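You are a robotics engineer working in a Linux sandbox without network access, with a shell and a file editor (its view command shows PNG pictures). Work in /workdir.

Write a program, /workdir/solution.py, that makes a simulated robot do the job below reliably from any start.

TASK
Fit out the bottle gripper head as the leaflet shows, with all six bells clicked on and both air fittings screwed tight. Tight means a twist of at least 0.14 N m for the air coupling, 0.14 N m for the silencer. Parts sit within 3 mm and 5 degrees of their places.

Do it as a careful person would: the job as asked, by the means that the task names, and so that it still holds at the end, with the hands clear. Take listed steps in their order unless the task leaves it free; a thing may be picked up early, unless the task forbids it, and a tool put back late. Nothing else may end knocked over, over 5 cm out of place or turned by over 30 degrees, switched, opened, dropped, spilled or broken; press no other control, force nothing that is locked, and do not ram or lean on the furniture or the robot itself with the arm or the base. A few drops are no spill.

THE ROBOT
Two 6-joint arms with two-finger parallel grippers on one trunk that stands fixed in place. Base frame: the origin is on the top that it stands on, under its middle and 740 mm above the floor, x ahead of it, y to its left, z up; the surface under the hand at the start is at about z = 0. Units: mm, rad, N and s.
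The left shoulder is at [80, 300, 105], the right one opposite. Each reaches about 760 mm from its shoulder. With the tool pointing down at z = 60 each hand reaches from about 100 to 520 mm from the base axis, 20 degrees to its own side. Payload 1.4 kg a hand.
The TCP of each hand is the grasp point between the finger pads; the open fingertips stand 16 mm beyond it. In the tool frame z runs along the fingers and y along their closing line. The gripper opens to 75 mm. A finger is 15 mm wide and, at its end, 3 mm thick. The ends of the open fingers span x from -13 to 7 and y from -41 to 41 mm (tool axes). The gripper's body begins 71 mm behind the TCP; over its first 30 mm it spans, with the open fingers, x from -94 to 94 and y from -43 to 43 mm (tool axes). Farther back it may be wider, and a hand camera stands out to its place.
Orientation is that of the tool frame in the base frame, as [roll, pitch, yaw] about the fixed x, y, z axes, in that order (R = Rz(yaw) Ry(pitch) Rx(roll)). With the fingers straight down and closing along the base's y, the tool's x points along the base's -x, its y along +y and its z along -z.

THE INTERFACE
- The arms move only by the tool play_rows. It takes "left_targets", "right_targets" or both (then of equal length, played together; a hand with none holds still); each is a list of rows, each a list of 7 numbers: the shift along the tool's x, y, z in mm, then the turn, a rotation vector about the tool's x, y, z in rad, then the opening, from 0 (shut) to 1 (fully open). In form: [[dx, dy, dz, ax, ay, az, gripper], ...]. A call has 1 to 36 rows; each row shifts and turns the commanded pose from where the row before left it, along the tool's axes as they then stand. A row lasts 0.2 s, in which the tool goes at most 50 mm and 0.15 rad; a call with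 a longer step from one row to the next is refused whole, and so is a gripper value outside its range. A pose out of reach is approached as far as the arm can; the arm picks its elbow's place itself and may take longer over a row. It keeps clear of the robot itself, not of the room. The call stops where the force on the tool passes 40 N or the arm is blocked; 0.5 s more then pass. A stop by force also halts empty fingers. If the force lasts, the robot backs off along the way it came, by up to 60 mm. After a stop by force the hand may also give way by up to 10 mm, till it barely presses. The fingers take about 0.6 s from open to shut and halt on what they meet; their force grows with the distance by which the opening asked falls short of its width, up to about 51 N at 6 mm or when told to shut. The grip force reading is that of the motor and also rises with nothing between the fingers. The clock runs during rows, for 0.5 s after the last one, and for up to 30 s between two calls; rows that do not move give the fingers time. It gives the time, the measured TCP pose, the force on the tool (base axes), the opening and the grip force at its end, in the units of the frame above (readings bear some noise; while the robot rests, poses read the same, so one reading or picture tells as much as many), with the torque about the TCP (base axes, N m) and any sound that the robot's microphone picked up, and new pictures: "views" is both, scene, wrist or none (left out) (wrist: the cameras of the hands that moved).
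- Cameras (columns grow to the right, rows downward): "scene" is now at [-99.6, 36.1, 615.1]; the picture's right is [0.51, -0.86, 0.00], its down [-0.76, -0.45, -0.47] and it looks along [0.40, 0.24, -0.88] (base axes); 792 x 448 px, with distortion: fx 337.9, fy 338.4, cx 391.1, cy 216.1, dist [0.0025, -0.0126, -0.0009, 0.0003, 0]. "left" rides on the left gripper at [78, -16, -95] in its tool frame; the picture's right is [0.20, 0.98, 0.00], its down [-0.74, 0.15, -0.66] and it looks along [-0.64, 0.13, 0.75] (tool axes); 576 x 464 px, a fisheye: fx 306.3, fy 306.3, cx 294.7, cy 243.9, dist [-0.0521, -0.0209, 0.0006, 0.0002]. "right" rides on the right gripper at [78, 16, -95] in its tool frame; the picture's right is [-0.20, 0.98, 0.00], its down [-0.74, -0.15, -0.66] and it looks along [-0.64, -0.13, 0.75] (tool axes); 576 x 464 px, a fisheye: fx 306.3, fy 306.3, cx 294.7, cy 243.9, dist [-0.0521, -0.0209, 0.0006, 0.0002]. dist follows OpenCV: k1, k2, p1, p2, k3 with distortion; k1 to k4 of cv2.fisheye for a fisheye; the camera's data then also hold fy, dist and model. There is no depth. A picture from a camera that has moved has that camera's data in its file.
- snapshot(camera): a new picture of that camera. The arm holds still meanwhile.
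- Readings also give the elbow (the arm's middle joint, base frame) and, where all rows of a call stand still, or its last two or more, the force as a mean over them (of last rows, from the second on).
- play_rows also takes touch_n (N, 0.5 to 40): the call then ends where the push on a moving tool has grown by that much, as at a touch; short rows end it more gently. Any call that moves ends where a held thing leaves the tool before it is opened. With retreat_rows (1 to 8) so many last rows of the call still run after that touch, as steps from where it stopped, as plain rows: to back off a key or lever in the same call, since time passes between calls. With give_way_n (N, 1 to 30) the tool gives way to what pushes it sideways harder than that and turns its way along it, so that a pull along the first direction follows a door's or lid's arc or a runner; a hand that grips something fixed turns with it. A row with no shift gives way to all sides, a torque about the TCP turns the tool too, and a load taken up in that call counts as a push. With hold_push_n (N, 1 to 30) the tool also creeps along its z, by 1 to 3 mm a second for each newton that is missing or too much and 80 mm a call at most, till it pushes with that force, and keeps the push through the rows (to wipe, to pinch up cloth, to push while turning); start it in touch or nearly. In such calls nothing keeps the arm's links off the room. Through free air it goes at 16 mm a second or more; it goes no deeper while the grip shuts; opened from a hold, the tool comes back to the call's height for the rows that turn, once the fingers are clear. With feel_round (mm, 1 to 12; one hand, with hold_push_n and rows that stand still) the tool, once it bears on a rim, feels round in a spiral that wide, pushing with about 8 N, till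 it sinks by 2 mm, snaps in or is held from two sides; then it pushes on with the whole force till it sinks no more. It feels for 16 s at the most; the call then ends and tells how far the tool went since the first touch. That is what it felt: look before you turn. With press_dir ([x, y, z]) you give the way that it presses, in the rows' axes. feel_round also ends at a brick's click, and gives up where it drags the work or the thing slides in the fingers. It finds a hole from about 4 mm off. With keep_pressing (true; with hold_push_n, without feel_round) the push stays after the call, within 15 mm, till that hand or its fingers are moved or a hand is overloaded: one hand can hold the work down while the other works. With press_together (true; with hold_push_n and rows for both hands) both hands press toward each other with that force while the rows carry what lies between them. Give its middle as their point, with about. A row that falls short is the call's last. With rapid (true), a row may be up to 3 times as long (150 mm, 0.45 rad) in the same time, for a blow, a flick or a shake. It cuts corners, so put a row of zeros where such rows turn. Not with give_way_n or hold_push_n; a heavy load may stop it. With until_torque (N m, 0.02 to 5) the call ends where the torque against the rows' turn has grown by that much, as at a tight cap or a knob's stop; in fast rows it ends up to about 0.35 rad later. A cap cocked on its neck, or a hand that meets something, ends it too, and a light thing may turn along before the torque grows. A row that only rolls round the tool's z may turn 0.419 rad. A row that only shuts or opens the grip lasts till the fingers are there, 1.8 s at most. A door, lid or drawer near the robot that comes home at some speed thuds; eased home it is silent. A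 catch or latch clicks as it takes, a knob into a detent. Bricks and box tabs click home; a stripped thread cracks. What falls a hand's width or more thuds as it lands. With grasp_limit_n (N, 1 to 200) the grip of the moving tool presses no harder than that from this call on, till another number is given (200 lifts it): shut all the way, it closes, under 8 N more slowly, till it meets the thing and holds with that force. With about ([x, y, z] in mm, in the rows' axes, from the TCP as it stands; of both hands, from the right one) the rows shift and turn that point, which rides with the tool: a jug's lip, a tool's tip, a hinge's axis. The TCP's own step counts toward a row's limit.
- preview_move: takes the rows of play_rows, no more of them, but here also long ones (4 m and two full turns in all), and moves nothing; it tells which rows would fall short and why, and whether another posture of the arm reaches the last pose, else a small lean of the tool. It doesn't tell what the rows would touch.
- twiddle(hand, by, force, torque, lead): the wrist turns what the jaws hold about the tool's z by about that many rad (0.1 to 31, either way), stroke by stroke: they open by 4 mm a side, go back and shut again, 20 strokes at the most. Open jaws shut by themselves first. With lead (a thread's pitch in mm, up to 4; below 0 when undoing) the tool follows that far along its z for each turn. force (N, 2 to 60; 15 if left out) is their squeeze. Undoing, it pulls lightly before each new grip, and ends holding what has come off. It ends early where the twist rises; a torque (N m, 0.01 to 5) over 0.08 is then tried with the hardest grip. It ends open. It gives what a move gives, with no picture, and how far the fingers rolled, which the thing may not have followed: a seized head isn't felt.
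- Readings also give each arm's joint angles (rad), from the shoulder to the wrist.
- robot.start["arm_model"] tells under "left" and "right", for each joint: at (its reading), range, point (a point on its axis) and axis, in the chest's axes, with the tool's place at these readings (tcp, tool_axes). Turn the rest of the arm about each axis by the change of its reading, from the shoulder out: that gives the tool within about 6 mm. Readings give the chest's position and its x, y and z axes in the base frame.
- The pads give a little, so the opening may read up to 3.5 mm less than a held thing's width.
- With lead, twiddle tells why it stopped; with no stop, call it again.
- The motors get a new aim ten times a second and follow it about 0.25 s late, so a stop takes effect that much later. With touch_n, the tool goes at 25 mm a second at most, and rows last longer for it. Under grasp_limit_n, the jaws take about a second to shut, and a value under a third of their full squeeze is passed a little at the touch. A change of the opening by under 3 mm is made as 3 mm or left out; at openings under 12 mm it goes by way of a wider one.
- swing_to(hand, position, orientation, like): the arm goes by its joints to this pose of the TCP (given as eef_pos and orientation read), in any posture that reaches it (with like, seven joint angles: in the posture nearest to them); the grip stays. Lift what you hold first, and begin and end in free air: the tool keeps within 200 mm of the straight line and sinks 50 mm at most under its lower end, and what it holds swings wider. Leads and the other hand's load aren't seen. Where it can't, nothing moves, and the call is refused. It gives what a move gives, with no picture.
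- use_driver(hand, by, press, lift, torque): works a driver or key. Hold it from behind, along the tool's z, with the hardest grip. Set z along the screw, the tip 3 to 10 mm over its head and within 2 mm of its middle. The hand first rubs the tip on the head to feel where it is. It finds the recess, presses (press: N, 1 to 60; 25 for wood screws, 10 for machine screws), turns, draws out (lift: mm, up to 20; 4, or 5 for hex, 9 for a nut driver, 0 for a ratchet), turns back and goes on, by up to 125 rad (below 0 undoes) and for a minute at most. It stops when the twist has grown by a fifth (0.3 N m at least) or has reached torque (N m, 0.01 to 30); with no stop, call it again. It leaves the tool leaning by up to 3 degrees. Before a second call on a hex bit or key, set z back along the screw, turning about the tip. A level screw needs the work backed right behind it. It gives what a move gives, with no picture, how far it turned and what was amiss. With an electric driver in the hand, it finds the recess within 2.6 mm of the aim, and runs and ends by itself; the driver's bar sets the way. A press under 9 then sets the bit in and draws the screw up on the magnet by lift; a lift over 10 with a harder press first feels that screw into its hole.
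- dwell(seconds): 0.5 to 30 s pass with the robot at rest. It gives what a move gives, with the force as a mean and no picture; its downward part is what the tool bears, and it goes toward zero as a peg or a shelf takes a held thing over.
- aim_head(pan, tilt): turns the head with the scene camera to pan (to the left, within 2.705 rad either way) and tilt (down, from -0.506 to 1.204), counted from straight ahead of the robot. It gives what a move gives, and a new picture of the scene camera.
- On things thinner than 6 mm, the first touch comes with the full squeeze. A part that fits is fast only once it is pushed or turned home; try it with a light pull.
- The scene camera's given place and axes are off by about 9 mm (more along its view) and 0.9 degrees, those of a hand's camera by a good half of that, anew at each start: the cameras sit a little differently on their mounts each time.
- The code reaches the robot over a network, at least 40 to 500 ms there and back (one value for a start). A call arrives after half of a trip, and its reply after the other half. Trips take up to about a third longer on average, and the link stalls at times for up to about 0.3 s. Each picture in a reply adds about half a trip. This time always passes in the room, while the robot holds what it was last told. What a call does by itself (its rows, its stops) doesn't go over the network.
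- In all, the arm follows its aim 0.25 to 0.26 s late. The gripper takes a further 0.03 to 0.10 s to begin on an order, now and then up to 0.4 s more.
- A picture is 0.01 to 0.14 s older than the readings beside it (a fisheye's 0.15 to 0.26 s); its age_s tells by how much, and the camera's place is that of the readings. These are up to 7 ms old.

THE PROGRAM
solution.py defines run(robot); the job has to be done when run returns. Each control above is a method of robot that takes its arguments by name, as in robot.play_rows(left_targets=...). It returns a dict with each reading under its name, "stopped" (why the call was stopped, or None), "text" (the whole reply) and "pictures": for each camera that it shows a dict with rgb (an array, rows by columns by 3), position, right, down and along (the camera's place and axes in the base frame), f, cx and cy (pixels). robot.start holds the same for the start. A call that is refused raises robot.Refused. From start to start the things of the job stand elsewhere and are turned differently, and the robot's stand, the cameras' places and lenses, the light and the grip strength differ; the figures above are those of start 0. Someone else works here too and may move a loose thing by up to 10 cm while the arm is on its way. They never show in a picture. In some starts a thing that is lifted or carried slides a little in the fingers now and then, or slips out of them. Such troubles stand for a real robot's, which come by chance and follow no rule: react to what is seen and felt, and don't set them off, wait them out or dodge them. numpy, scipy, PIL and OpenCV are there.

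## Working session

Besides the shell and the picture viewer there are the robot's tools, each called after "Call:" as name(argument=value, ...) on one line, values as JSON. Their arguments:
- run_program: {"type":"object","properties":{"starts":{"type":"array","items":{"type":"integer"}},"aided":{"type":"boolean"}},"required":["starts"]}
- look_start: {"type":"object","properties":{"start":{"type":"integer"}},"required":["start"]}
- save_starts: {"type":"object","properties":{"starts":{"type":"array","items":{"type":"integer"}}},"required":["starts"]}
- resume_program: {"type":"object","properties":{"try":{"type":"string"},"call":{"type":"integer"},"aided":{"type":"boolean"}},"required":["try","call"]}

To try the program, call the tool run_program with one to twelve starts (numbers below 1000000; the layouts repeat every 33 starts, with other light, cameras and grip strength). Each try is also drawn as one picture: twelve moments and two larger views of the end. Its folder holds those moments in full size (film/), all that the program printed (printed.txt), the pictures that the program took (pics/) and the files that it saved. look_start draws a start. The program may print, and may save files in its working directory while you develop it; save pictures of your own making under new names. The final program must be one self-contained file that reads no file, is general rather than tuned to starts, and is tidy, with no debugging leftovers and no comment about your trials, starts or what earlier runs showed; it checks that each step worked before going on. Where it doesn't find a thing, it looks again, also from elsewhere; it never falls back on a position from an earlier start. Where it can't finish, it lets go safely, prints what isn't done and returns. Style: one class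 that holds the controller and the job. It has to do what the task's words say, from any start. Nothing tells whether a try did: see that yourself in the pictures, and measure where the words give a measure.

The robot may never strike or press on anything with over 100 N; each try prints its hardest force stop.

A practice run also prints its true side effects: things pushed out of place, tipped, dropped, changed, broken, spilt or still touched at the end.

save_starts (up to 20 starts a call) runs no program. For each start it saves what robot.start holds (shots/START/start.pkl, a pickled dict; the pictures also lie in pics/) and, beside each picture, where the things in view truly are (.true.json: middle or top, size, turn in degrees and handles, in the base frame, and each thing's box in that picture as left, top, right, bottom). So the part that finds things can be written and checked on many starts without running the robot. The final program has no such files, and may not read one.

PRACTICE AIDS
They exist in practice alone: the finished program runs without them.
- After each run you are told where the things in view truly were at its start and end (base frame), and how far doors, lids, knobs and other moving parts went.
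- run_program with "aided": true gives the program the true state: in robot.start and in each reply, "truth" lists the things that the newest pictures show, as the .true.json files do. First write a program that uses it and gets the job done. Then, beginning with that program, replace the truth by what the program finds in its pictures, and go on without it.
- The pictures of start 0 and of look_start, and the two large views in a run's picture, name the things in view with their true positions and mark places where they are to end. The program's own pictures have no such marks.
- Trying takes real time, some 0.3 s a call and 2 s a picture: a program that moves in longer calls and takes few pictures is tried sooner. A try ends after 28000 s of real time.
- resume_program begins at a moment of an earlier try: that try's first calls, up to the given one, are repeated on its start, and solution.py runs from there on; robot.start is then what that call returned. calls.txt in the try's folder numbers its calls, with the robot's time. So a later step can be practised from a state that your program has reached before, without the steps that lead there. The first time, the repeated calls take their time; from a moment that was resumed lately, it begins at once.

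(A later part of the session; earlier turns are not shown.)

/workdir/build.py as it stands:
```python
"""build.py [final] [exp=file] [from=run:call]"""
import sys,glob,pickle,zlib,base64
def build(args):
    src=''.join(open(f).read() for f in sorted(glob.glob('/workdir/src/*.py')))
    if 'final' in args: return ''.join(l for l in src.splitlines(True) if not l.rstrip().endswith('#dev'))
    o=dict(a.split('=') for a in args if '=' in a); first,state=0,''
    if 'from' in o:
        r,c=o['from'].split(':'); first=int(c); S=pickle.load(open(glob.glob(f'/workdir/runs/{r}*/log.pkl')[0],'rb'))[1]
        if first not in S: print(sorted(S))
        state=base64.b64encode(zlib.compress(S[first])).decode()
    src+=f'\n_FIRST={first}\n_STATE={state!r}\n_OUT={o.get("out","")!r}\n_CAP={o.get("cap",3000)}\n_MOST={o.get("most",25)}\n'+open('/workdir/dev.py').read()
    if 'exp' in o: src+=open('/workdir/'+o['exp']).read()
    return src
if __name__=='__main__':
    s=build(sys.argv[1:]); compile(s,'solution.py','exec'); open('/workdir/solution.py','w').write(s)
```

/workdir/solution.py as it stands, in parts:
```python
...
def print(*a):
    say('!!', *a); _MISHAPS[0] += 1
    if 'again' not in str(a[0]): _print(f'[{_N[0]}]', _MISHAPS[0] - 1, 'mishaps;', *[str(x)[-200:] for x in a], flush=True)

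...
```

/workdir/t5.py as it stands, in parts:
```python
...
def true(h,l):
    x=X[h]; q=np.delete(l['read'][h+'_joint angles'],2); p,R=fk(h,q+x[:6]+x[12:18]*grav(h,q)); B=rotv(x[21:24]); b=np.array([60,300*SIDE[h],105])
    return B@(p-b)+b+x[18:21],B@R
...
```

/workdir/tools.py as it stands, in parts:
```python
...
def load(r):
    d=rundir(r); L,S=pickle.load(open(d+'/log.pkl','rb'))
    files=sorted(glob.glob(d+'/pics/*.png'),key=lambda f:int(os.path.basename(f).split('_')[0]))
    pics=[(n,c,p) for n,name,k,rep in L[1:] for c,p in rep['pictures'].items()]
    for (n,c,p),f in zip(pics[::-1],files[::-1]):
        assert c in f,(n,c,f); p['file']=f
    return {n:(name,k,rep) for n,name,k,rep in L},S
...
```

Call:
run_program(starts=[1,2,5,7])

```text
start 1: the program ran to its end; ended at 818 s after 379 calls; force stops 0; side effects: none; picture: runs/026_start1/film.png
truly, at the start (base frame, mm): centring pin middle [556.0, -590.0, 18.0], turned 35.0 degrees; rubber sleeve middle [380.0, -454.0, 17.0], turned 28.0 degrees; centring pin middle [291.0, -453.0, 18.0], turned 137.0 degrees; rubber sleeve middle [471.0, -615.0, 17.0], turned -130.0 degrees; centring pin middle [219.0, -745.0, 18.0], turned -55.0 degrees; rubber sleeve middle [38.0, -501.0, 17.0], turned -117.0 degrees; centring pin middle [399.0, -317.0, 18.0], turned 161.0 degrees; rubber sleeve middle [63.0, -594.0, 17.0], turned -27.0 degrees; centring pin middle [438.0, -525.0, 18.0], turned -66.0 degrees; rubber sleeve middle [285.0, -538.0, 17.0], turned -135.0 degrees; centring pin middle [434.0, -712.0, 18.0], turned -4.0 degrees; rubber sleeve middle [168.0, -280.0, 17.0], turned 64.0 degrees; guide bell middle [601.0, -28.0, 25.0], turned -31.0 degrees; guide bell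 middle [251.0, 180.0, 25.0], turned 89.0 degrees; guide bell middle [158.0, -60.0, 25.0], turned -93.0 degrees; guide bell middle [420.0, -223.0, 25.0], turned -88.0 degrees
truly, at the end (base frame, mm): centring pin middle [219.0, -745.0, 18.0], turned -55.0 degrees; centring pin middle [399.0, -317.0, 18.0], turned 161.0 degrees; rubber sleeve middle [63.0, -594.0, 17.0], turned -27.0 degrees; rubber sleeve middle [168.0, -280.0, 17.0], turned 64.0 degrees; guide bell middle [601.0, -28.0, 25.0], turned -31.0 degrees; guide bell middle [251.0, 180.0, 25.0], turned 89.0 degrees; guide bell middle [158.0, -60.0, 25.0], turned -93.0 degrees; guide bell middle [420.0, -223.0, 25.0], turned -88.0 degrees; guide bell middle [524.0, 157.0, 25.0], turned -134.0 degrees; guide bell middle [442.0, -35.0, 25.0], turned -39.0 degrees; air coupling middle [305.0, -104.0, 62.0], turned 9.0 degrees; silencer middle [305.0, -396.0, 63.0], turned 14.0 degrees

start 2: the program ran to its end; ended at 568 s after 295 calls; force stops 0; side effects: none; picture: runs/026_start2/film.png
truly, at the start (base frame, mm): centring pin middle [139.0, 236.0, 18.0], turned -26.0 degrees; rubber sleeve middle [211.0, 300.0, 17.0], turned 108.0 degrees; centring pin middle [614.0, -23.0, 18.0], turned -163.0 degrees; rubber sleeve middle [414.0, 198.0, 17.0], turned 172.0 degrees; centring pin middle [565.0, -90.0, 18.0], turned -170.0 degrees; rubber sleeve middle [80.0, -96.0, 17.0], turned -129.0 degrees; centring pin middle [416.0, -35.0, 18.0], turned 72.0 degrees; rubber sleeve middle [520.0, -9.0, 17.0], turned -37.0 degrees; centring pin middle [396.0, -182.0, 18.0], turned -9.0 degrees; rubber sleeve middle [230.0, -69.0, 17.0], turned -124.0 degrees; centring pin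 middle [89.0, 2.0, 18.0], turned 35.0 degrees; rubber sleeve middle [312.0, -47.0, 17.0], turned 62.0 degrees; guide bell middle [309.0, 504.0, 25.0], turned 14.0 degrees; guide bell middle [411.0, 473.0, 25.0], turned -102.0 degrees; guide bell middle [547.0, 556.0, 25.0], turned 144.0 degrees; guide bell middle [152.0, 636.0, 25.0], turned 20.0 degrees
truly, at the end (base frame, mm): centring pin middle [139.0, 236.0, 18.0], turned -26.0 degrees; rubber sleeve middle [211.0, 300.0, 17.0], turned 108.0 degrees; centring pin middle [614.0, -23.0, 18.0], turned -163.0 degrees; rubber sleeve middle [414.0, 198.0, 17.0], turned 172.0 degrees; centring pin middle [565.0, -90.0, 18.0], turned -170.0 degrees; rubber sleeve middle [80.0, -96.0, 17.0], turned -129.0 degrees; centring pin middle [416.0, -35.0, 18.0], turned 72.0 degrees; rubber sleeve middle [520.0, -9.0, 17.0], turned -37.0 degrees; centring pin middle [396.0, -182.0, 18.0], turned -9.0 degrees; rubber sleeve middle [230.0, -69.0, 17.0], turned -124.0 degrees; centring pin middle [89.0, 2.0, 18.0], turned 35.0 degrees; rubber sleeve middle [312.0, -47.0, 17.0], turned 62.0 degrees; guide bell middle [309.0, 504.0, 25.0], turned 14.0 degrees; guide bell middle [411.0, 473.0, 25.0], turned -102.0 degrees; guide bell middle [547.0, 556.0, 25.0], turned 144.0 degrees; guide bell middle [233.0, 601.0, 25.0], turned 91.0 degrees

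start 5: the program ran to its end; ended at 746 s after 352 calls; force stops 1, the hardest at 42 N; side effects: none; picture: runs/026_start5/film.png
truly, at the start (base frame, mm): centring pin middle [217.0, -167.0, 18.0], turned -124.0 degrees; rubber sleeve middle [171.0, 92.0, 17.0], turned -107.0 degrees; centring pin middle [457.0, -11.0, 18.0], turned 122.0 degrees; rubber sleeve middle [330.0, -441.0, 17.0], turned 121.0 degrees; centring pin middle [342.0, -328.0, 18.0], turned -24.0 degrees; rubber sleeve middle [654.0, -252.0, 17.0], turned -176.0 degrees; centring pin middle [354.0, -222.0, 18.0], turned -21.0 degrees; rubber sleeve middle [248.0, -249.0, 17.0], turned 153.0 degrees; centring pin middle [445.0, -307.0, 18.0], turned -124.0 degrees; rubber sleeve middle [478.0, -163.0, 17.0], turned -95.0 degrees; centring pin middle [364.0, -128.0, 18.0], turned -150.0 degrees; rubber sleeve middle [468.0, -389.0, 17.0], turned 96.0 degrees; guide bell middle [463.0, 381.0, 25.0], turned -48.0 degrees; guide bell middle [95.0, 112.0, 25.0], turned 81.0 degrees; guide bell middle [274.0, 424.0, 25.0], turned -103.0 degrees; guide bell middle [424.0, 118.0, 25.0], turned 129.0 degrees
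truly, at the end (base frame, mm): centring pin middle [217.0, -167.0, 18.0], turned -124.0 degrees; rubber sleeve middle [171.0, 92.0, 17.0], turned -107.0 degrees; centring pin middle [457.0, -11.0, 18.0], turned 122.0 degrees; rubber sleeve middle [330.0, -441.0, 17.0], turned 121.0 degrees; centring pin middle [342.0, -328.0, 18.0], turned -24.0 degrees; rubber sleeve middle [654.0, -252.0, 17.0], turned -176.0 degrees; centring pin middle [354.0, -222.0, 18.0], turned -21.0 degrees; rubber sleeve middle [248.0, -249.0, 17.0], turned 153.0 degrees; centring pin middle [445.0, -307.0, 18.0], turned -124.0 degrees; rubber sleeve middle [478.0, -163.0, 17.0], turned -95.0 degrees; centring pin middle [364.0, -128.0, 18.0], turned -150.0 degrees; rubber sleeve middle [468.0, -389.0, 17.0], turned 96.0 degrees; guide bell middle [463.0, 381.0, 25.0], turned -48.0 degrees; guide bell middle [95.0, 112.0, 25.0], turned 81.0 degrees; guide bell middle [274.0, 424.0, 25.0], turned -103.0 degrees; guide bell middle [424.0, 118.0, 25.0], turned 129.0 degrees

start 7: the program ran to its end; ended at 785 s after 351 calls; force stops 0; side effects: none; picture: runs/026_start7/film.png
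truly, at the start (base frame, mm): centring pin middle [680.0, -212.0, 18.0], turned 25.0 degrees; rubber sleeve middle [786.0, -412.0, 17.0], turned 66.0 degrees; centring pin middle [366.0, -328.0, 18.0], turned 107.0 degrees; rubber sleeve middle [532.0, -377.0, 17.0], turned -119.0 degrees; centring pin middle [283.0, -402.0, 18.0], turned 178.0 degrees; rubber sleeve middle [486.0, -490.0, 17.0], turned -32.0 degrees; centring pin middle [393.0, -494.0, 18.0], turned 112.0 degrees; rubber sleeve middle [626.0, -410.0, 17.0], turned 38.0 degrees; centring pin middle [452.0, -49.0, 18.0], turned 116.0 degrees; rubber sleeve middle [593.0, -101.0, 17.0], turned 136.0 degrees; centring pin middle [727.0, -151.0, 18.0], turned -163.0 degrees; rubber sleeve middle [585.0, -321.0, 17.0], turned 139.0 degrees; guide bell middle [129.0, -25.0, 25.0], turned -28.0 degrees; guide bell middle [270.0, 26.0, 25.0], turned -122.0 degrees; guide bell middle [47.0, 153.0, 25.0], turned -156.0 degrees; guide bell middle [-82.0, -52.0, 25.0], turned -73.0 degrees
truly, at the end (base frame, mm): centring pin middle [680.0, -212.0, 18.0], turned 25.0 degrees; rubber sleeve middle [786.0, -412.0, 17.0], turned 66.0 degrees; centring pin middle [366.0, -328.0, 18.0], turned 107.0 degrees; rubber sleeve middle [532.0, -377.0, 17.0], turned -119.0 degrees; centring pin middle [283.0, -402.0, 18.0], turned 178.0 degrees; rubber sleeve middle [486.0, -490.0, 17.0], turned -32.0 degrees; centring pin middle [393.0, -494.0, 18.0], turned 112.0 degrees; rubber sleeve middle [626.0, -410.0, 17.0], turned 38.0 degrees; centring pin middle [452.0, -49.0, 18.0], turned 116.0 degrees; rubber sleeve middle [593.0, -101.0, 17.0], turned 136.0 degrees; centring pin middle [727.0, -151.0, 18.0], turned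 -163.0 degrees; rubber sleeve middle [585.0, -321.0, 17.0], turned 139.0 degrees; guide bell middle [129.0, -25.0, 25.0], turned -28.0 degrees; guide bell middle [270.0, 26.0, 25.0], turned -122.0 degrees; guide bell middle [47.0, 153.0, 25.0], turned -156.0 degrees; guide bell middle [-82.0, -52.0, 25.0], turned -73.0 degrees
```

```bash
cd /workdir; for s in 1 2 5 7; do echo == $s; grep -E '!!|DROP|no plan|result|sits|stopped:|cost' runs/026_start$s/say.txt | grep -v 'torque\|twist'| cut -c1-150; done; echo; awk -F'[][]' '$2>=1' runs/026_start1/say.txt | grep -c search
```

```text
== 1
[20] coupling right cost 55.1 [206. 103.  13.] 90 -> [ 167. -630.   21.] lean 9 w 26.5 t 67.3
[36] coupling right cost 12.1 [ 173. -643.   14.] 90 -> [ 188. -609.   22.] lean 38 w 26.5 t 104.2
[52] coupling right cost -4.2 [ 189. -607.    0.] 0 -> [  0. 146.   0.] lean 9 w 26.5 t 131.5
[71]   DROPPED coupling [ 302. -101.  112.]
[71] !! Trying again: injected drop
[134]   sits (0.87, array([ 0.22,  0.35,  5.07,  0.21, -0.16, -0.  ]))
[136]   sits (0.79, array([ 0.16,  0.39,  3.75, -0.28,  0.11, -0.  ]))
[136] coupling right cost 4.8 [ 301. -100.   44.] 0 -> [  0. 146.   0.] lean 9 w 26.5 t 332.3
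[210]   sits (0.82, array([-0.07,  0.23, -0.09,  0.15,  0.05,  0.  ]))
[210] result coupling True
[212] silencer left cost 59.0 [ 114. -160.   14.] 89 -> [264.  21.  21.] lean 20 w 26.5 t 481.6
[227] silencer left cost 12.1 [275.   8.  14.] 90 -> [270.  71.  22.] lean 38 w 26.5 t 512.0
[245] silencer right cost 0.1 [268.  70.   0.] 0 -> [   0. -146.    0.] lean 9 w 26.5 t 548.0
[264]   DROPPED silencer [ 305. -394.  118.]
[264] !! Trying again: injected drop
[270] silencer no plan, missing 0
[272]   sits (0.09, array([ 0.08,  1.28, -5.15, -1.13, -0.25,  0.  ]))
[273] silencer right cost 62.5 [ 272. -476.   14.] 90 -> [292.  43.  21.] lean 9 w 26.5 t 600.6
[288] silencer right cost 14.1 [302.  39.  14.] 90 -> [ 188. -609.   22.] lean 38 w 26.5 t 630.8
[304] silencer right cost -2.9 [ 189. -607.    0.] 0 -> [   0. -146.    0.] lean 9 w 26.5 t 667.4
[377]   sits (0.94, array([-0.02,  0.06,  0.05,  0.18,  0.04,  0.  ]))
[377] result silencer True
== 2
[20] coupling left cost 12.9 [442. 703.  12.] 89 -> [ 19. 637.  22.] lean 38 w 26.5 t 63.2
[35] coupling left cost -3.0 [ 24. 636.   0.] 0 -> [  0. 146.   0.] lean 9 w 26.5 t 89.4
[54]   DROPPED coupling [307. 391. 123.]
[54] !! Trying again: injected drop
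[65] coupling left cost 6.4 [314. 251.  30.] 1 -> [  0. 146.   0.] lean 9 w 26.5 t 135.8
[135]   sits (0.78, array([ 0.09,  0.22, -0.36,  0.2 , -0.06, -0.  ]))
[135] result coupling True
[135] silencer left cost 59.0 [171. 433.  14.] 89 -> [296.  11.  21.] lean 0 w 26.5 t 266.3
[151] silencer left cost 14.1 [307.  15.  14.] 90 -> [ 19. 637.  22.] lean 38 w 26.5 t 292.9
[168] silencer left cost -4.3 [ 21. 635.   0.] 0 -> [   0. -146.    0.] lean 9 w 26.5 t 327.6
[187]   DROPPED silencer [305. 100. 109.]
[187] !! Trying again: injected drop
[198]   sits (0.98, array([ 0.37,  0.26,  3.53, -0.28,  0.14,  0.  ]))
[212] silencer right cost 1.9 [306. 100.  44.] 0 -> [   0. -146.    0.] lean 20 w 26.5 t 417.2
[293]   sits (0.93, array([-0.01, -0.16,  0.38, -0.18, -0.14, -0.  ]))
[293] result silencer True
== 5
[20] coupling left cost 55.5 [422. 265.  12.] 90 -> [368. 411.  21.] lean 9 w 26.5 t 63.0
[35] coupling left cost 12.3 [381. 415.  14.] 90 -> [369. 366.  22.] lean 38 w 26.5 t 86.9
[51] coupling left cost -3.1 [369. 363.   0.] 0 -> [  0. 146.   0.] lean 9 w 26.5 t 111.9
[70]   DROPPED coupling [303. 192. 132.]
[70] !! Trying again: injected drop
[141]   sits (0.82, array([ 0.14,  0.19,  4.78,  0.06, -0.44,  0.  ]))
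[143]   sits (0.92, array([ 0.54, -0.02,  4.65,  0.12, -0.09,  0.  ]))
[143] coupling left cost 5.5 [303. 193.  44.] 0 -> [  0. 146.   0.] lean 9 w 26.5 t 347.5
[150] stopped: stopped in row 1 (left hand): the force on the tool passed its limit at 42 N (the readings are from after the stop); the commanded pose
[150] !! Trying again: a move was stopped: stopped in row 1 (left hand): the force on the tool passed its limit at 42 N (the readings are from after t
[160] coupling left cost -3.1 [344. 461.   0.] 0 -> [  0. 146.   0.] lean 9 w 26.5 t 373.2
[233]   sits (0.82, array([ 0.31, -0.28, -0.51, -0.29,  0.13,  0.  ]))
[233] result coupling True
[233] silencer left cost 18.8 [540. 408.  14.] 90 -> [369. 316.  22.] lean 38 w 26.5 t 510.9
[249] silencer left cost -7.1 [369. 313.   0.] 0 -> [   0. -146.    0.] lean 20 w 26.5 t 539.4
[268]   DROPPED silencer [296. -99. 118.]
[268] !! Trying again: injected drop
[273] silencer no plan, missing 0
[276]   sits (0.95, array([0.37, 0.13, 3.54, 0.02, 0.48, 0.  ]))
[279]   sits (0.97, array([ 0.19,  0.17,  4.17, -0.12,  0.22, -0.  ]))
[279] silencer right cost 4.2 [300. -99.  44.] 0 -> [   0. -146.    0.] lean 9 w 26.5 t 605.2
[350]   sits (0.92, array([ 0.08,  0.13,  0.21,  0.13, -0.1 ,  0.  ]))
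[350] result silencer True
== 7
[17] coupling left cost 16.1 [124. 266.  13.] 90 -> [171.  20.  20.] lean 35 w 26.5 t 63.9
[32] coupling left cost -6.5 [174.  18.   0.] 0 -> [  0. 146.   0.] lean 9 w 26.5 t 88.6
[49] !! Trying again: a pose is out of reach
[124]   sits (0.77, array([0.72, 0.09, 4.39, 0.13, 0.04, 0.  ]))
[126]   sits (0.81, array([ 0.58, -0.44,  4.26,  0.21,  0.1 , -0.  ]))
[126] coupling right cost 5.2 [285. -79.  44.] 0 -> [  0. 146.   0.] lean 0 w 26.5 t 338.9
[210]   sits (0.83, array([ 0.2 ,  0.01, -0.48,  0.06,  0.01, -0.  ]))
[210] result coupling True
[212] silencer left cost 4.8 [326. 293.  13.] 89 -> [311. 126.  22.] lean 31 w 26.5 t 535.1
[229] silencer right cost 26.3 [311. 132.  14.] 90 -> [ 334. -465.   22.] lean 38 w 26.5 t 566.8
[244] silencer right cost -7.2 [ 335. -465.    0.] 0 -> [   0. -146.    0.] lean 9 w 26.5 t 598.0
[263]   DROPPED silencer [ 493. -285.  138.]
[263] !! Trying again: injected drop
[275]   sits (0.98, array([ 0.48, -0.23,  4.26, -0.03,  0.05, -0.  ]))
[275] silencer right cost 1.6 [ 492. -284.   44.] 0 -> [   0. -146.    0.] lean 9 w 26.5 t 646.8
[349]   sits (0.97, array([-0.  , -0.14, -0.23,  0.17,  0.18, -0.  ]))
[349] result silencer True

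22
```

```bash
cd /workdir && for d in runs/025_*; do echo "== $d"; grep -n -A6 -E 'pick (None|\(0\.[0-4])' $d/say.txt | grep -E 'pick|cost|search|!!' | cut -c1-140 | head -12; done | head -120
```

```text
== runs/025_start49
== runs/025_start50
== runs/025_start53
== runs/025_start56
== runs/025_start57
321:[751]   pick (0.33, array([-26.51,  -0.71,  -5.46]), 148)
322-[751] silencer right cost 15.6 [372. -59.  14.] 90 -> [ 369. -519.   23.] lean 9 w 17 t 1240.3
323:[755]   pick (0.28, array([-9.97, -2.38, -0.12]), 90)
324-[755] search [ 422. -107.   20.] 2.0 {'silencer': 1}
325-[756] search [ 422. -107.   20.] 2.0 {'silencer': 1}
327-[759] silencer right cost 35.2 [368. -58.  14.] 90 -> [ 326. -534.   24.] lean 34 w 17 t 1261.8
328:[762]   pick None
330-[765] !! Trying again: the fingers missed a silencer
332-[773] search [ 456. -143.   20.] 2.0 {'silencer': 1}
333-[774] search [ 456. -143.   20.] 2.0 {'silencer': 1}
409:[891]   pick (0.15, array([-19.65,  -6.19, -14.1 ]), 39)
411-[891] search [423. -72.  20.] 2.0 {'silencer': 1}
== runs/025_start58
== runs/025_start59
== runs/025_start60
== runs/025_start63
69:[148]   pick (0.38, array([0.55, 1.16, 1.07]), 19)
71-[164] pin right cost 5.7 [340. -12.  63.] 145 -> [ 386. -217.   40.] lean 24 w 37.7 t 380.2
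72-[167]   pick (0.84, array([1.88, 0.63, 0.21]), 146)
382:[819]   pick (0.2, array([11.78, -0.9 ,  0.01]), 89)
383-[819] coupling left cost 55.3 [208. 333.  14.] 90 -> [421. 294.  21.] lean 9 w 26.5 t 1410.3
384-[823]   pick (0.92, array([ 0.78,  2.33, -1.31]), 90)
388-[835] coupling left cost 13.1 [436. 294.  14.] 90 -> [348. 399.  22.] lean 38 w 26.5 t 1438.6
== runs/025_start66
272:[612]   pick None
273-[612] bell left cost 0.6 [524. 353.  29.] 89 -> [196. 614.  53.] lean 16 w 49.5 t 1048.0
274-[616]   pick (0.74, array([ 0.78,  0.56, -0.8 ]), 89)
== runs/025_start67
414:[789]   pick (0.47, array([-13.61, -12.18,  -0.96]), 89)
415-[789] bell right cost 102.9 [ 483. -197.    1.] 0 -> [-41.26 -82.52   0.  ] lean 9 w 53.0 t 1328.3
416-[793]   pick (0.8, array([0.07, 0.41, 0.66]), 0)
418-[793] search [ 487. -206.   20.] 2.0 {'bell': 1}
419-[794] search [ 487. -206.   20.] 2.0 {'bell': 1}
420-[797] bell right cost 106.9 [ 483. -197.    0.] 0 -> [-41.26 -82.52   0.  ] lean 9 w 53.0 t 1341.6
== runs/025_start68
40:[120]   pick (0.04, array([ 11.15, -15.73,   1.11]), 0)
41-[120] pin left cost -7.2 [184. -34.  -0.] 0 -> [41.26  0.    0.  ] lean 9 w 12.8 t 275.5
42-[124]   pick (0.92, array([ 0.79, -0.04,  0.06]), 0)
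45-[133] !! Trying again: a swing was stopped: injected drop
46-[137] search [455. 204.  20.] 2.0 {'pin': 1}
```

```bash
cd /workdir && cat src/b_geom.py; sed -n 1,225p src/c_vision.py
```

```text
# ---------------------------------------------------------------- poses and kinematics


def pose(position=(0, 0, 0), turn=(0, 0, 0)):
    """Pose(s) from positions and rotation vectors."""
    position, turn = np.broadcast_arrays(np.asarray(position, float), np.asarray(turn, float))
    T = np.zeros(position.shape[:-1] + (4, 4))
    T[..., :3, :3] = Rotation.from_rotvec(np.array(turn)).as_matrix()
    T[..., :3, 3], T[..., 3, 3] = position, 1
    return T


def hinge(axis, angle, position=(0, 0, 0)):
    """Pose(s) turned about the x, y or z axis (0, 1, 2)."""
    i, j = (axis + 1) % 3, (axis + 2) % 3
    T = np.zeros(np.shape(angle) + (4, 4))
    T[..., i, i] = T[..., j, j] = np.cos(angle)
    T[..., j, i], T[..., i, j] = np.sin(angle), -np.sin(angle)
    T[..., axis, axis], T[..., 3, 3], T[..., :3, 3] = 1, 1, position
    return T


def inverse(T):
    return np.linalg.inv(T)


def twist(T):
    """Shift and rotation vector of pose(s)."""
    return np.concatenate([T[..., :3, 3], Rotation.from_matrix(T[..., :3, :3]).as_rotvec()], -1)


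def untwist(x):
    return pose(x[..., :3], x[..., 3:])


def carry(T, points):
    return np.asarray(points) @ np.swapaxes(T[..., :3, :3], -1, -2) + (T[:3, 3] if T.ndim == 2 else T[:, None, :3, 3])


def unit(v):
    return v / (np.linalg.norm(v, axis=-1, keepdims=True) + 1e-12)


def spread(shift, degrees):
    """Covariance of a twist."""
    return np.diag(np.r_[np.broadcast_to(shift, 3), np.radians(np.broadcast_to(degrees, 3))] ** 2)


def seen_from(T, covariance):
    """The covariance of a twist in the frame T, in the frame that T is given in."""
    R = T[:3, :3]
    A = np.block([[R, np.cross(T[:3, 3], R.T).T], [np.zeros((3, 3)), R]])
    return A @ covariance @ A.T


def above(T, height):
    return pose((0, 0, height)) @ T


def righted(T):
    """The pose with its z axis tipped upright the shortest way."""
    axis = unit(np.cross(T[:3, 2], (0, 0, 1)))
    return pose(T[:3, 3], axis * np.arccos(np.clip(T[2, 2], -1, 1))) @ pose(-T[:3, 3]) @ T


def shoulder(hand):
    return np.array([60.0, 300.0 * SIDE[hand], 105.0])


def links(hand, q):
    """Frames of shoulder, elbow, wrist pitch, wrist centre and tool for joint angles (..., 6)."""
    s = SIDE[hand]
    upper = hinge(2, -s * q[..., 0], shoulder(hand)) @ hinge(1, q[..., 1], (20, 0, 0))
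    fore = upper @ hinge(1, q[..., 2], (0, 0, 264))
    pitch = fore @ hinge(1, q[..., 3], (-60, 0, 245))
    wrist = pitch @ hinge(0, s * (np.pi / 2 - q[..., 4]), (0, 0, 74))
    return upper, fore, pitch, wrist, wrist @ hinge(2, -s * q[..., 5]) @ hinge(2, 0, (44, 0, 166.3))


def joints(hand, T):
    """Joint angles for tool pose(s); NaN beyond the arm's length."""
    s = SIDE[hand]
    w = (T @ [-44, 0, -166.3, 1])[..., :3] - shoulder(hand)
    yaw = np.arctan2(w[..., 1], w[..., 0])
    A = hinge(2, -yaw) @ T
    swing = -np.arcsin(np.clip(A[..., 1, 2], -1, 1))
    pitch = np.arctan2(A[..., 0, 2], A[..., 2, 2]) % (2 * np.pi)
    C = hinge(0, -swing) @ hinge(1, -pitch) @ A
    r = np.hypot(w[..., 0], w[..., 1]) - 20 - 74 * np.sin(pitch)
    z = w[..., 2] - 74 * np.cos(pitch)
    fore = np.hypot(245, 60)
    cosine = (r * r + z * z - 264 ** 2 - fore ** 2) / (2 * 264 * fore)
    bend = np.arccos(np.where(abs(cosine) < 1, cosine, np.nan))
    lift = np.arctan2(r, z) - np.arctan2(fore * np.sin(bend), 264 + fore * np.cos(bend))
    elbow = bend + np.arctan2(60, 245)
    return np.stack([-s * yaw, lift, elbow, pitch - lift - elbow, np.pi / 2 - s * swing,
                     -s * np.arctan2(C[..., 1, 0], C[..., 0, 0])], -1)


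def slack(q):
    """How far the arm is from being stretched out; 150 mm count as a radian."""
    return np.nan_to_num((515 - 516 * np.cos(np.maximum(q[..., 2] - 0.24, 0) / 2)) / 150, nan=-1.0)


def elbow_room(q):
    """How far the arm is from folding its camera onto its upper arm, counted likewise."""
    upper, *_, tool = links("left", q)
    camera = (tool @ [80, -16, -130, 1] - upper[..., 3])[..., :3]
    return (np.linalg.norm(np.cross(camera, upper[..., :3, 2]), axis=-1) - 66) / 150


def leeway(q):
    """How far joint angles stay from their limits."""
    return np.fmin(np.minimum(np.minimum(q - JOINT_LOW, JOINT_HIGH - q).min(-1), elbow_room(q)), slack(q))


def sagging(hand, q, errors):
    """True less read joint angles: zero errors and the sag under the arm's own weight."""
    upper, fore, pitch, wrist, tool = links(hand, q)
    at = [T[..., :3, 3] for T in (upper, fore, pitch, wrist)]
    axes = [upper[..., :3, 1]] * 3 + [-SIDE[hand] * wrist[..., :3, 0]]
    centres = [(at[0] + at[1]) / 2, (at[1] + at[2]) / 2, 0.3 * at[2] + 0.7 * at[3], at[3] + 54 * tool[..., :3, 2]]
    weights = [12.7, 9.8, 4.4, 9.8]
    offset = np.zeros(np.shape(q)) + errors[:6]
    for j in range(4):
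        lever = sum(w * (c - at[j]) for w, c in zip(weights[j:], centres[j:])) / 1000
        offset[..., j + 1] += errors[18 + j] * (lever[..., 0] * axes[j][..., 1] - lever[..., 1] * axes[j][..., 0])
    return offset


def footing(hand, errors):
    """How the arm's base truly stands."""
    return pose(shoulder(hand) + errors[6:9], errors[9:12]) @ pose(-shoulder(hand))


def true_tool(hand, q, errors):
    return footing(hand, errors) @ links(hand, q + sagging(hand, q, errors))[-1]


def camera_mount(hand, errors):
    s = SIDE[hand]
    down, along = unit(np.array([-0.7385, 0.1528 * s, -0.6567])), unit(np.array([-0.643, 0.1333 * s, 0.7542]))
    right = unit(np.cross(down, along))
    T = pose(np.array([78, -16 * s, -95]) + errors[12:15], errors[15:18])
    T[:3, :3] = T[:3, :3] @ np.column_stack([right, np.cross(along, right), along])
    return T


# ---------------------------------------------------------------- pictures


def develop(picture):
    """A picture with its lens, white-balanced and split into the channels that edges are sought in."""
    rgb = picture["rgb"].astype(np.float32)
    view = Record(focal=np.array([picture["f"], picture.get("fy", picture["f"])]), fields={},
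                  centre=np.array([picture["cx"], picture["cy"]]), dist=np.array(picture["dist"], float),
                  fisheye=picture["model"] == "fisheye", pose=pose(picture["position"]))
    u, _, vt = np.linalg.svd(np.column_stack([picture["right"], picture["down"], picture["along"]]))
    view.pose[:3, :3] = u @ vt
    rows, columns = np.indices(rgb.shape[:2])
    view.lit = np.zeros(rgb.shape[:2], bool)
    view.lit[3:-3, 3:-3] = True
    if view.fisheye:
        view.lit &= np.hypot(columns - view.centre[0], rows - view.centre[1]) < 0.98 * view.focal[0]
    sample = rgb[view.lit][::7]
    sample = sample[(sample.min(1) > 50) & (sample.max(1) < 245)]
    view.rgb = rgb / np.median(sample / sample.mean(1, keepdims=True), 0) * (150 / np.median(sample))
    r, g, b = cv2.split(cv2.GaussianBlur(view.rgb, (0, 0), 0.6))
    grey = (r + g + b) / 3
    view.channels = [grey, b - (r + g) / 2, r - (g + b) / 2, (r + g) / 2 - b, g - (r + b) / 2, -grey]
    view.free = view.lit.copy()
    return view


def project(view, P):
    """Pixels of points in the camera's frame."""
    k = view.dist
    if view.fisheye:
        r = np.hypot(P[..., 0], P[..., 1]) + 1e-9
        t = np.minimum(np.arctan2(r, P[..., 2]), 1.35)
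        scale = t * (1 + t ** 2 * (k[0] + t ** 2 * (k[1] + t ** 2 * (k[2] + t ** 2 * k[3])))) / r
        return P[..., :2] * scale[..., None] * view.focal + view.centre
    z = np.maximum(P[..., 2], 1e-3)
    x, y = np.clip(P[..., 0] / z, -1.7, 1.7), np.clip(P[..., 1] / z, -1.2, 1.2)
    r2 = x * x + y * y
    d = 1 + r2 * (k[0] + r2 * (k[1] + r2 * k[4]))
    return np.stack([x * d + 2 * k[2] * x * y + k[3] * (r2 + 2 * x * x),
                     y * d + k[2] * (r2 + 2 * y * y) + 2 * k[3] * x * y], -1) * view.focal + view.centre


def pixels(view, points):
    """Pixels of points in the base frame."""
    return project(view, carry(inverse(view.pose), points))


def ground(view, uv, z):
    """The points at height z that pixels show; NaN for those above the horizon."""
    K = np.array([[view.focal[0], 0, view.centre[0]], [0, view.focal[1], view.centre[1]], [0, 0, 1]])
    undistort = cv2.fisheye.undistortPoints if view.fisheye else cv2.undistortPoints
    flat = undistort(np.array(uv, float).reshape(-1, 1, 2), K, view.dist).reshape(-1, 2)
    rays = np.column_stack([flat, np.ones(len(flat))]) @ view.pose[:3, :3].T
    eye = view.pose[:3, 3]
    return eye + rays * ((z - eye[2]) / np.where(rays[:, 2] < -0.05, rays[:, 2], np.nan))[:, None]


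def lookup(mask, uv):
    """A mask's values at pixels; False outside the picture."""
    i = np.rint(np.nan_to_num(uv, nan=-1)).astype(int)
    inside = (i >= 0).all(-1) & (i < mask.shape[::-1]).all(-1)
    return inside & mask[i[..., 1] * inside, i[..., 0] * inside]


def cover(mask, uv, border=0):
    """Clears the convex hull of some pixels in a mask."""
    hull = cv2.convexHull(np.rint(uv).astype(np.int32))
    cv2.fillConvexPoly(mask.view(np.uint8), hull, 0)
    if border:
        cv2.polylines(mask.view(np.uint8), [hull], True, 0, 2 * border)


def colour_masks(view):
    hue, saturation, value = cv2.split(cv2.cvtColor(cv2.GaussianBlur(view.rgb, (0, 0), 0.7) / 255, cv2.COLOR_RGB2HSV))
    vivid = view.free & (value * saturation > 0.07)
    return {"pin": vivid & (hue > 205) & (hue < 240) & (saturation > 0.5),
            "sleeve": vivid & ((hue < 17) | (hue > 350)) & (saturation > 0.55),
            "bell": vivid & (hue > 35) & (hue < 60) & (saturation > 0.6),
            "coupling": vivid & (hue > 110) & (hue < 170) & (saturation > 0.4),
            "silencer": vivid & (hue > 18) & (hue < 35) & (saturation > 0.4)}


def blobs(mask, least):
    """Centre and area of a mask's patches."""
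    count, _, stats, centres = cv2.connectedComponentsWithStats(mask.astype(np.uint8))
    return [(centres[i], stats[i, 4]) for i in range(1, count) if stats[i, 4] >= least]


# ---------------------------------------------------------------- fitting outlines


def crossed(points, eye, tubes, beyond=False):
    """Which tubes (x, y, r, bore, z0, z1) lie on each point's line of sight, in front or also beyond."""
    (px, py, pz), (dx, dy, dz) = points.T[..., None], (eye - points).T[..., None]
    dz = np.where(abs(dz) < 1e-6, 1e-6, dz)
    ta, tb = (tubes[:, 4] + 0.15 - pz) / dz, (tubes[:, 5] - 0.15 - pz) / dz
    t0, t1 = np.maximum(np.minimum(ta, tb), -3 if beyond else 0), np.minimum(np.maximum(ta, tb), 1)
    ox, oy = px - tubes[:, 0], py - tubes[:, 1]
    nearest = np.clip(-(ox * dx + oy * dy) / (dx * dx + dy * dy + 1e-9), t0, np.maximum(t0, t1))
    least, first, last = (np.hypot(ox + t * dx, oy + t * dy) for t in (nearest, t0, t1))
    return (t1 > t0) & (least < tubes[:, 2] - 0.15) & (beyond | (np.maximum(first, last) > tubes[:, 3] + 0.15))


def line_edges(a, b, outward, colour, step):
    """Edge points along a line, as rows of: point, tangent, outward direction, colour."""
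    a, b = np.array(a, float), np.array(b, float)
    count = int(np.linalg.norm(b - a) / step) + 1
    t = (np.arange(count)[:, None] + 0.5) / count
    return np.column_stack([a + t * (b - a), np.tile([*unit(b - a), *outward, colour], (count, 1))])


def outline(bodies, eye, step=3.0, lines=(), screens=()):
    """The edge points of upright (solid, place) pairs that show from eye; screens only hide things."""
    rows = [line_edges(a, b, (0, 0, 1), BRIGHTNESS, 2 * step) for a, b in lines]
    for body, place in bodies:
        for colour, rings in ((body.colour, body.rings), (BRIGHTNESS, body.inner)):
            for r, z in rings:
                a = np.linspace(0, 2 * np.pi, max(10, int(2 * np.pi * r / step)), endpoint=False)
                out = np.column_stack([np.cos(a), np.sin(a), 0 * a])
                rows.append(np.column_stack([place + r * out + [0, 0, z], np.cross([0, 0, 1], out), out, 0 * a + colour]))
        e = eye - place
        for r0, z0, r1, z1 in body.walls:
            cosine = (r0 + (r1 - r0) / (z1 - z0) * (e[2] - z0)) / (np.hypot(e[0], e[1]) + 1e-9)
            for sign in (1, -1) if abs(cosine) < 0.9 else ():
                a = np.arctan2(e[1], e[0]) + sign * np.arccos(cosine)
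                out = np.array([np.cos(a), np.sin(a), 0])
                rows.append(line_edges(place + r0 * out + [0, 0, z0], place + r1 * out + [0, 0, z1], out, body.colour, step))
    tubes = np.array([(p[0], p[1], r, bore, z0 + p[2], z1 + p[2], body.colour)
                      for body, p in [*bodies, *screens] for r, bore, z0, z1 in body.tubes])
    edges = np.vstack(rows)
    edges = edges[~crossed(edges[:, :3], eye, tubes).any(1)]
    same = (tubes[:, 6] == edges[:, 9:]) & (edges[:, 9:] != BRIGHTNESS)
    return edges[~(crossed(edges[:, :3], eye, tubes, True) & same).any(1)]


def part_model(kind, squash=1.0, screens=()):
    """A part's edge points as a function of the eye's place; a soft one may be squashed along its y."""
    scale = np.array([1, squash, 1])

    def model(eye):
        shape = PIN_FROM_ABOVE if kind == "pin" and unit(eye)[2] > 0.3 else SHAPE[kind]
        edges = outline([(body, np.zeros(3)) for body in shape], eye / scale, 2.0, screens=screens)
        return edges * [*scale, *scale, 1, 1, 1, 1]

    return model


def finger_model(width):
    """The outline of the fingertips, in the tool's frame."""
    rows = []
    for s in (1, -1):
        back, heel, tip, corner, knee, root = (FINGERTIP + [0, width / 2, 0]) * [1, s, 1]
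        rows += [line_edges(a, b, outward, DARK, step) for a, b, outward, step in (
            (back, heel, (0, -s, 0.3), 1.6), (heel, tip, (0, -s, 0.3), 1.3), (tip, corner, (0, 0, 1), 0.45),
            (corner, knee, (0, s, 0), 1.4), (knee, root, (0, s, 0), 3.0))]
    return lambda eye: np.vstack(rows)


def imaged(view, model, T):
    """A model's edge points at pose T in the camera: pixels, normals, colours, pixels per twist."""
    edges = model(inverse(T)[:3, 3])
    P = carry(T, edges[:, :3])
    uv = project(view, P)
    shown = lookup(view.free, uv) & (P[:, 2] > 10)
    edges, P, uv = edges[shown], P[shown], uv[shown]
    D = np.stack([project(view, P + 0.01 * axis) - uv for axis in T[:3, :3].T], -1) / 0.01
    tangent = np.einsum("nij,nj->ni", D, edges[:, 3:6])
    normal = unit(tangent[:, ::-1] * [1, -1])
    normal[np.einsum("ni,nij,nj->n", normal, D, edges[:, 6:9]) < 0] *= -1
    return uv, normal, edges[:, 9].astype(int), np.concatenate([D, np.cross(edges[:, None, :3], D)], -1)


def nearest_edges(view, uv, normal, colour, reach):
    """Distance along each normal to the likeliest edge within reach, and that edge's strength."""
    steps = np.arange(-reach - 1, reach + 1.01, 0.5)
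    grid = (uv[:, None] + normal[:, None] * steps[:, None]).astype(np.float32)
    profile = np.zeros(grid.shape[:2], np.float32)
    for c in np.unique(colour):
        profile[colour == c] = cv2.remap(view.channels[c], grid[colour == c], None, cv2.INTER_CUBIC,
                                         borderMode=cv2.BORDER_REPLICATE)
    fall = profile[:, :-2] - profile[:, 2:]
    fall[colour == BRIGHTNESS] = abs(fall[colour == BRIGHTNESS])
    a, b, c, steps = fall[:, :-2], fall[:, 1:-1], fall[:, 2:], steps[2:-2]
    merit = ((b >= a) & (b > c) & (b > 2.5)) * np.sqrt(abs(b)) * np.exp(-0.7 * (steps / reach) ** 2)
    best = np.arange(len(uv)), merit.argmax(1)
    a, b, c = a[best], b[best], c[best]
    found = merit[best] > 0
    return (steps[best[1]] + 0.25 * (a - c) / np.minimum(a - 2 * b + c, -1e-6)) * found, b * found


def refine(view, model, guess, covariance, start=None, reaches=(4, 2.5, 1.5, 1.5)):
    """Pulls a model's pose in the camera onto the edges nearby, held back by the guess's covariance."""
    T, stiffness = guess if start is None else start, inverse(covariance)
    for reach in reaches:
        uv, normal, colour, J = imaged(view, model, T)
        if len(uv) < 12:
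            return None
        gap, strength = nearest_edges(view, uv, normal, colour, reach)
        J = np.einsum("ni,nij->nj", normal, J)
        back, x = twist(inverse(T) @ guess), np.zeros(6)
        for share in (1, 0.6, 0.4, 0.3):
            weight = np.minimum(strength / 12, 1) / (1 + ((gap - J @ x) / max(0.5, reach * share)) ** 2) ** 2
            information = J.T @ (J * weight[:, None])
            x = np.linalg.solve(information + stiffness, J.T @ (weight * gap) + stiffness @ back)
        T = T @ untwist(x)
    hits = (strength > 4) & (abs(gap - J @ x) < 0.8)
    off = twist(inverse(guess) @ T)
    return Record(pose=T, information=information, pull=stiffness @ off, surprise=np.sqrt(off @ stiffness @ off),
                  score=hits.mean(), count=len(uv), uv=uv, hits=hits)


def edge_field(view, colour, blur):
    """Blurred edge directions of a channel as complex numbers; doubled in angle for brightness."""
    if (colour, blur) not in view.fields:
        gx, gy = (cv2.Sobel(view.channels[colour], -1, *order) / -8 for order in ((1, 0), (0, 1)))
        size = np.hypot(gx, gy) + 1e-6
        field = ((gx + 1j * gy) / size) ** (2 if colour == BRIGHTNESS else 1) * size ** 2 / (size ** 2 + 25) * view.lit
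        view.fields[colour, blur] = (cv2.GaussianBlur(field.real, (0, 0), blur)
                                     + 1j * cv2.GaussianBlur(field.imag, (0, 0), blur)) * np.hypot(1, blur / 1.5)
    return view.fields[colour, blur]


def agreement(view, uv, normal, colour, blur):
    """How well sets of edge points (sets, points, 2) lie on edges that run their way."""
    rows, columns = view.lit.shape
```

```bash
cd /workdir && python3 - <<'EOF'
import json,glob,collections
c=collections.defaultdict(set)
for f in glob.glob('shots/*/pics/*.true.json'):
    d=json.load(open(f))
    L=d if isinstance(d,list) else d.get('things',d)
    for t in L:
        n=t.get('name') or t.get('thing')
        if n not in ('centring pin','rubber sleeve','guide bell','air coupling','silencer'):
            c[n].add((f.split('/')[1],str(t.get('middle') or t.get('top')),str(t.get('size'))))
for n,v in c.items(): print(n,len(v),sorted(v)[:6])
EOF
python3 build.py final; awk 'length>120{print FILENAME": "FNR": "length}' solution.py | wc -l; awk 'length>130' solution.py | wc -l; wc solution.py
```

```text
51
13
  2065  13758 108157 solution.py
```

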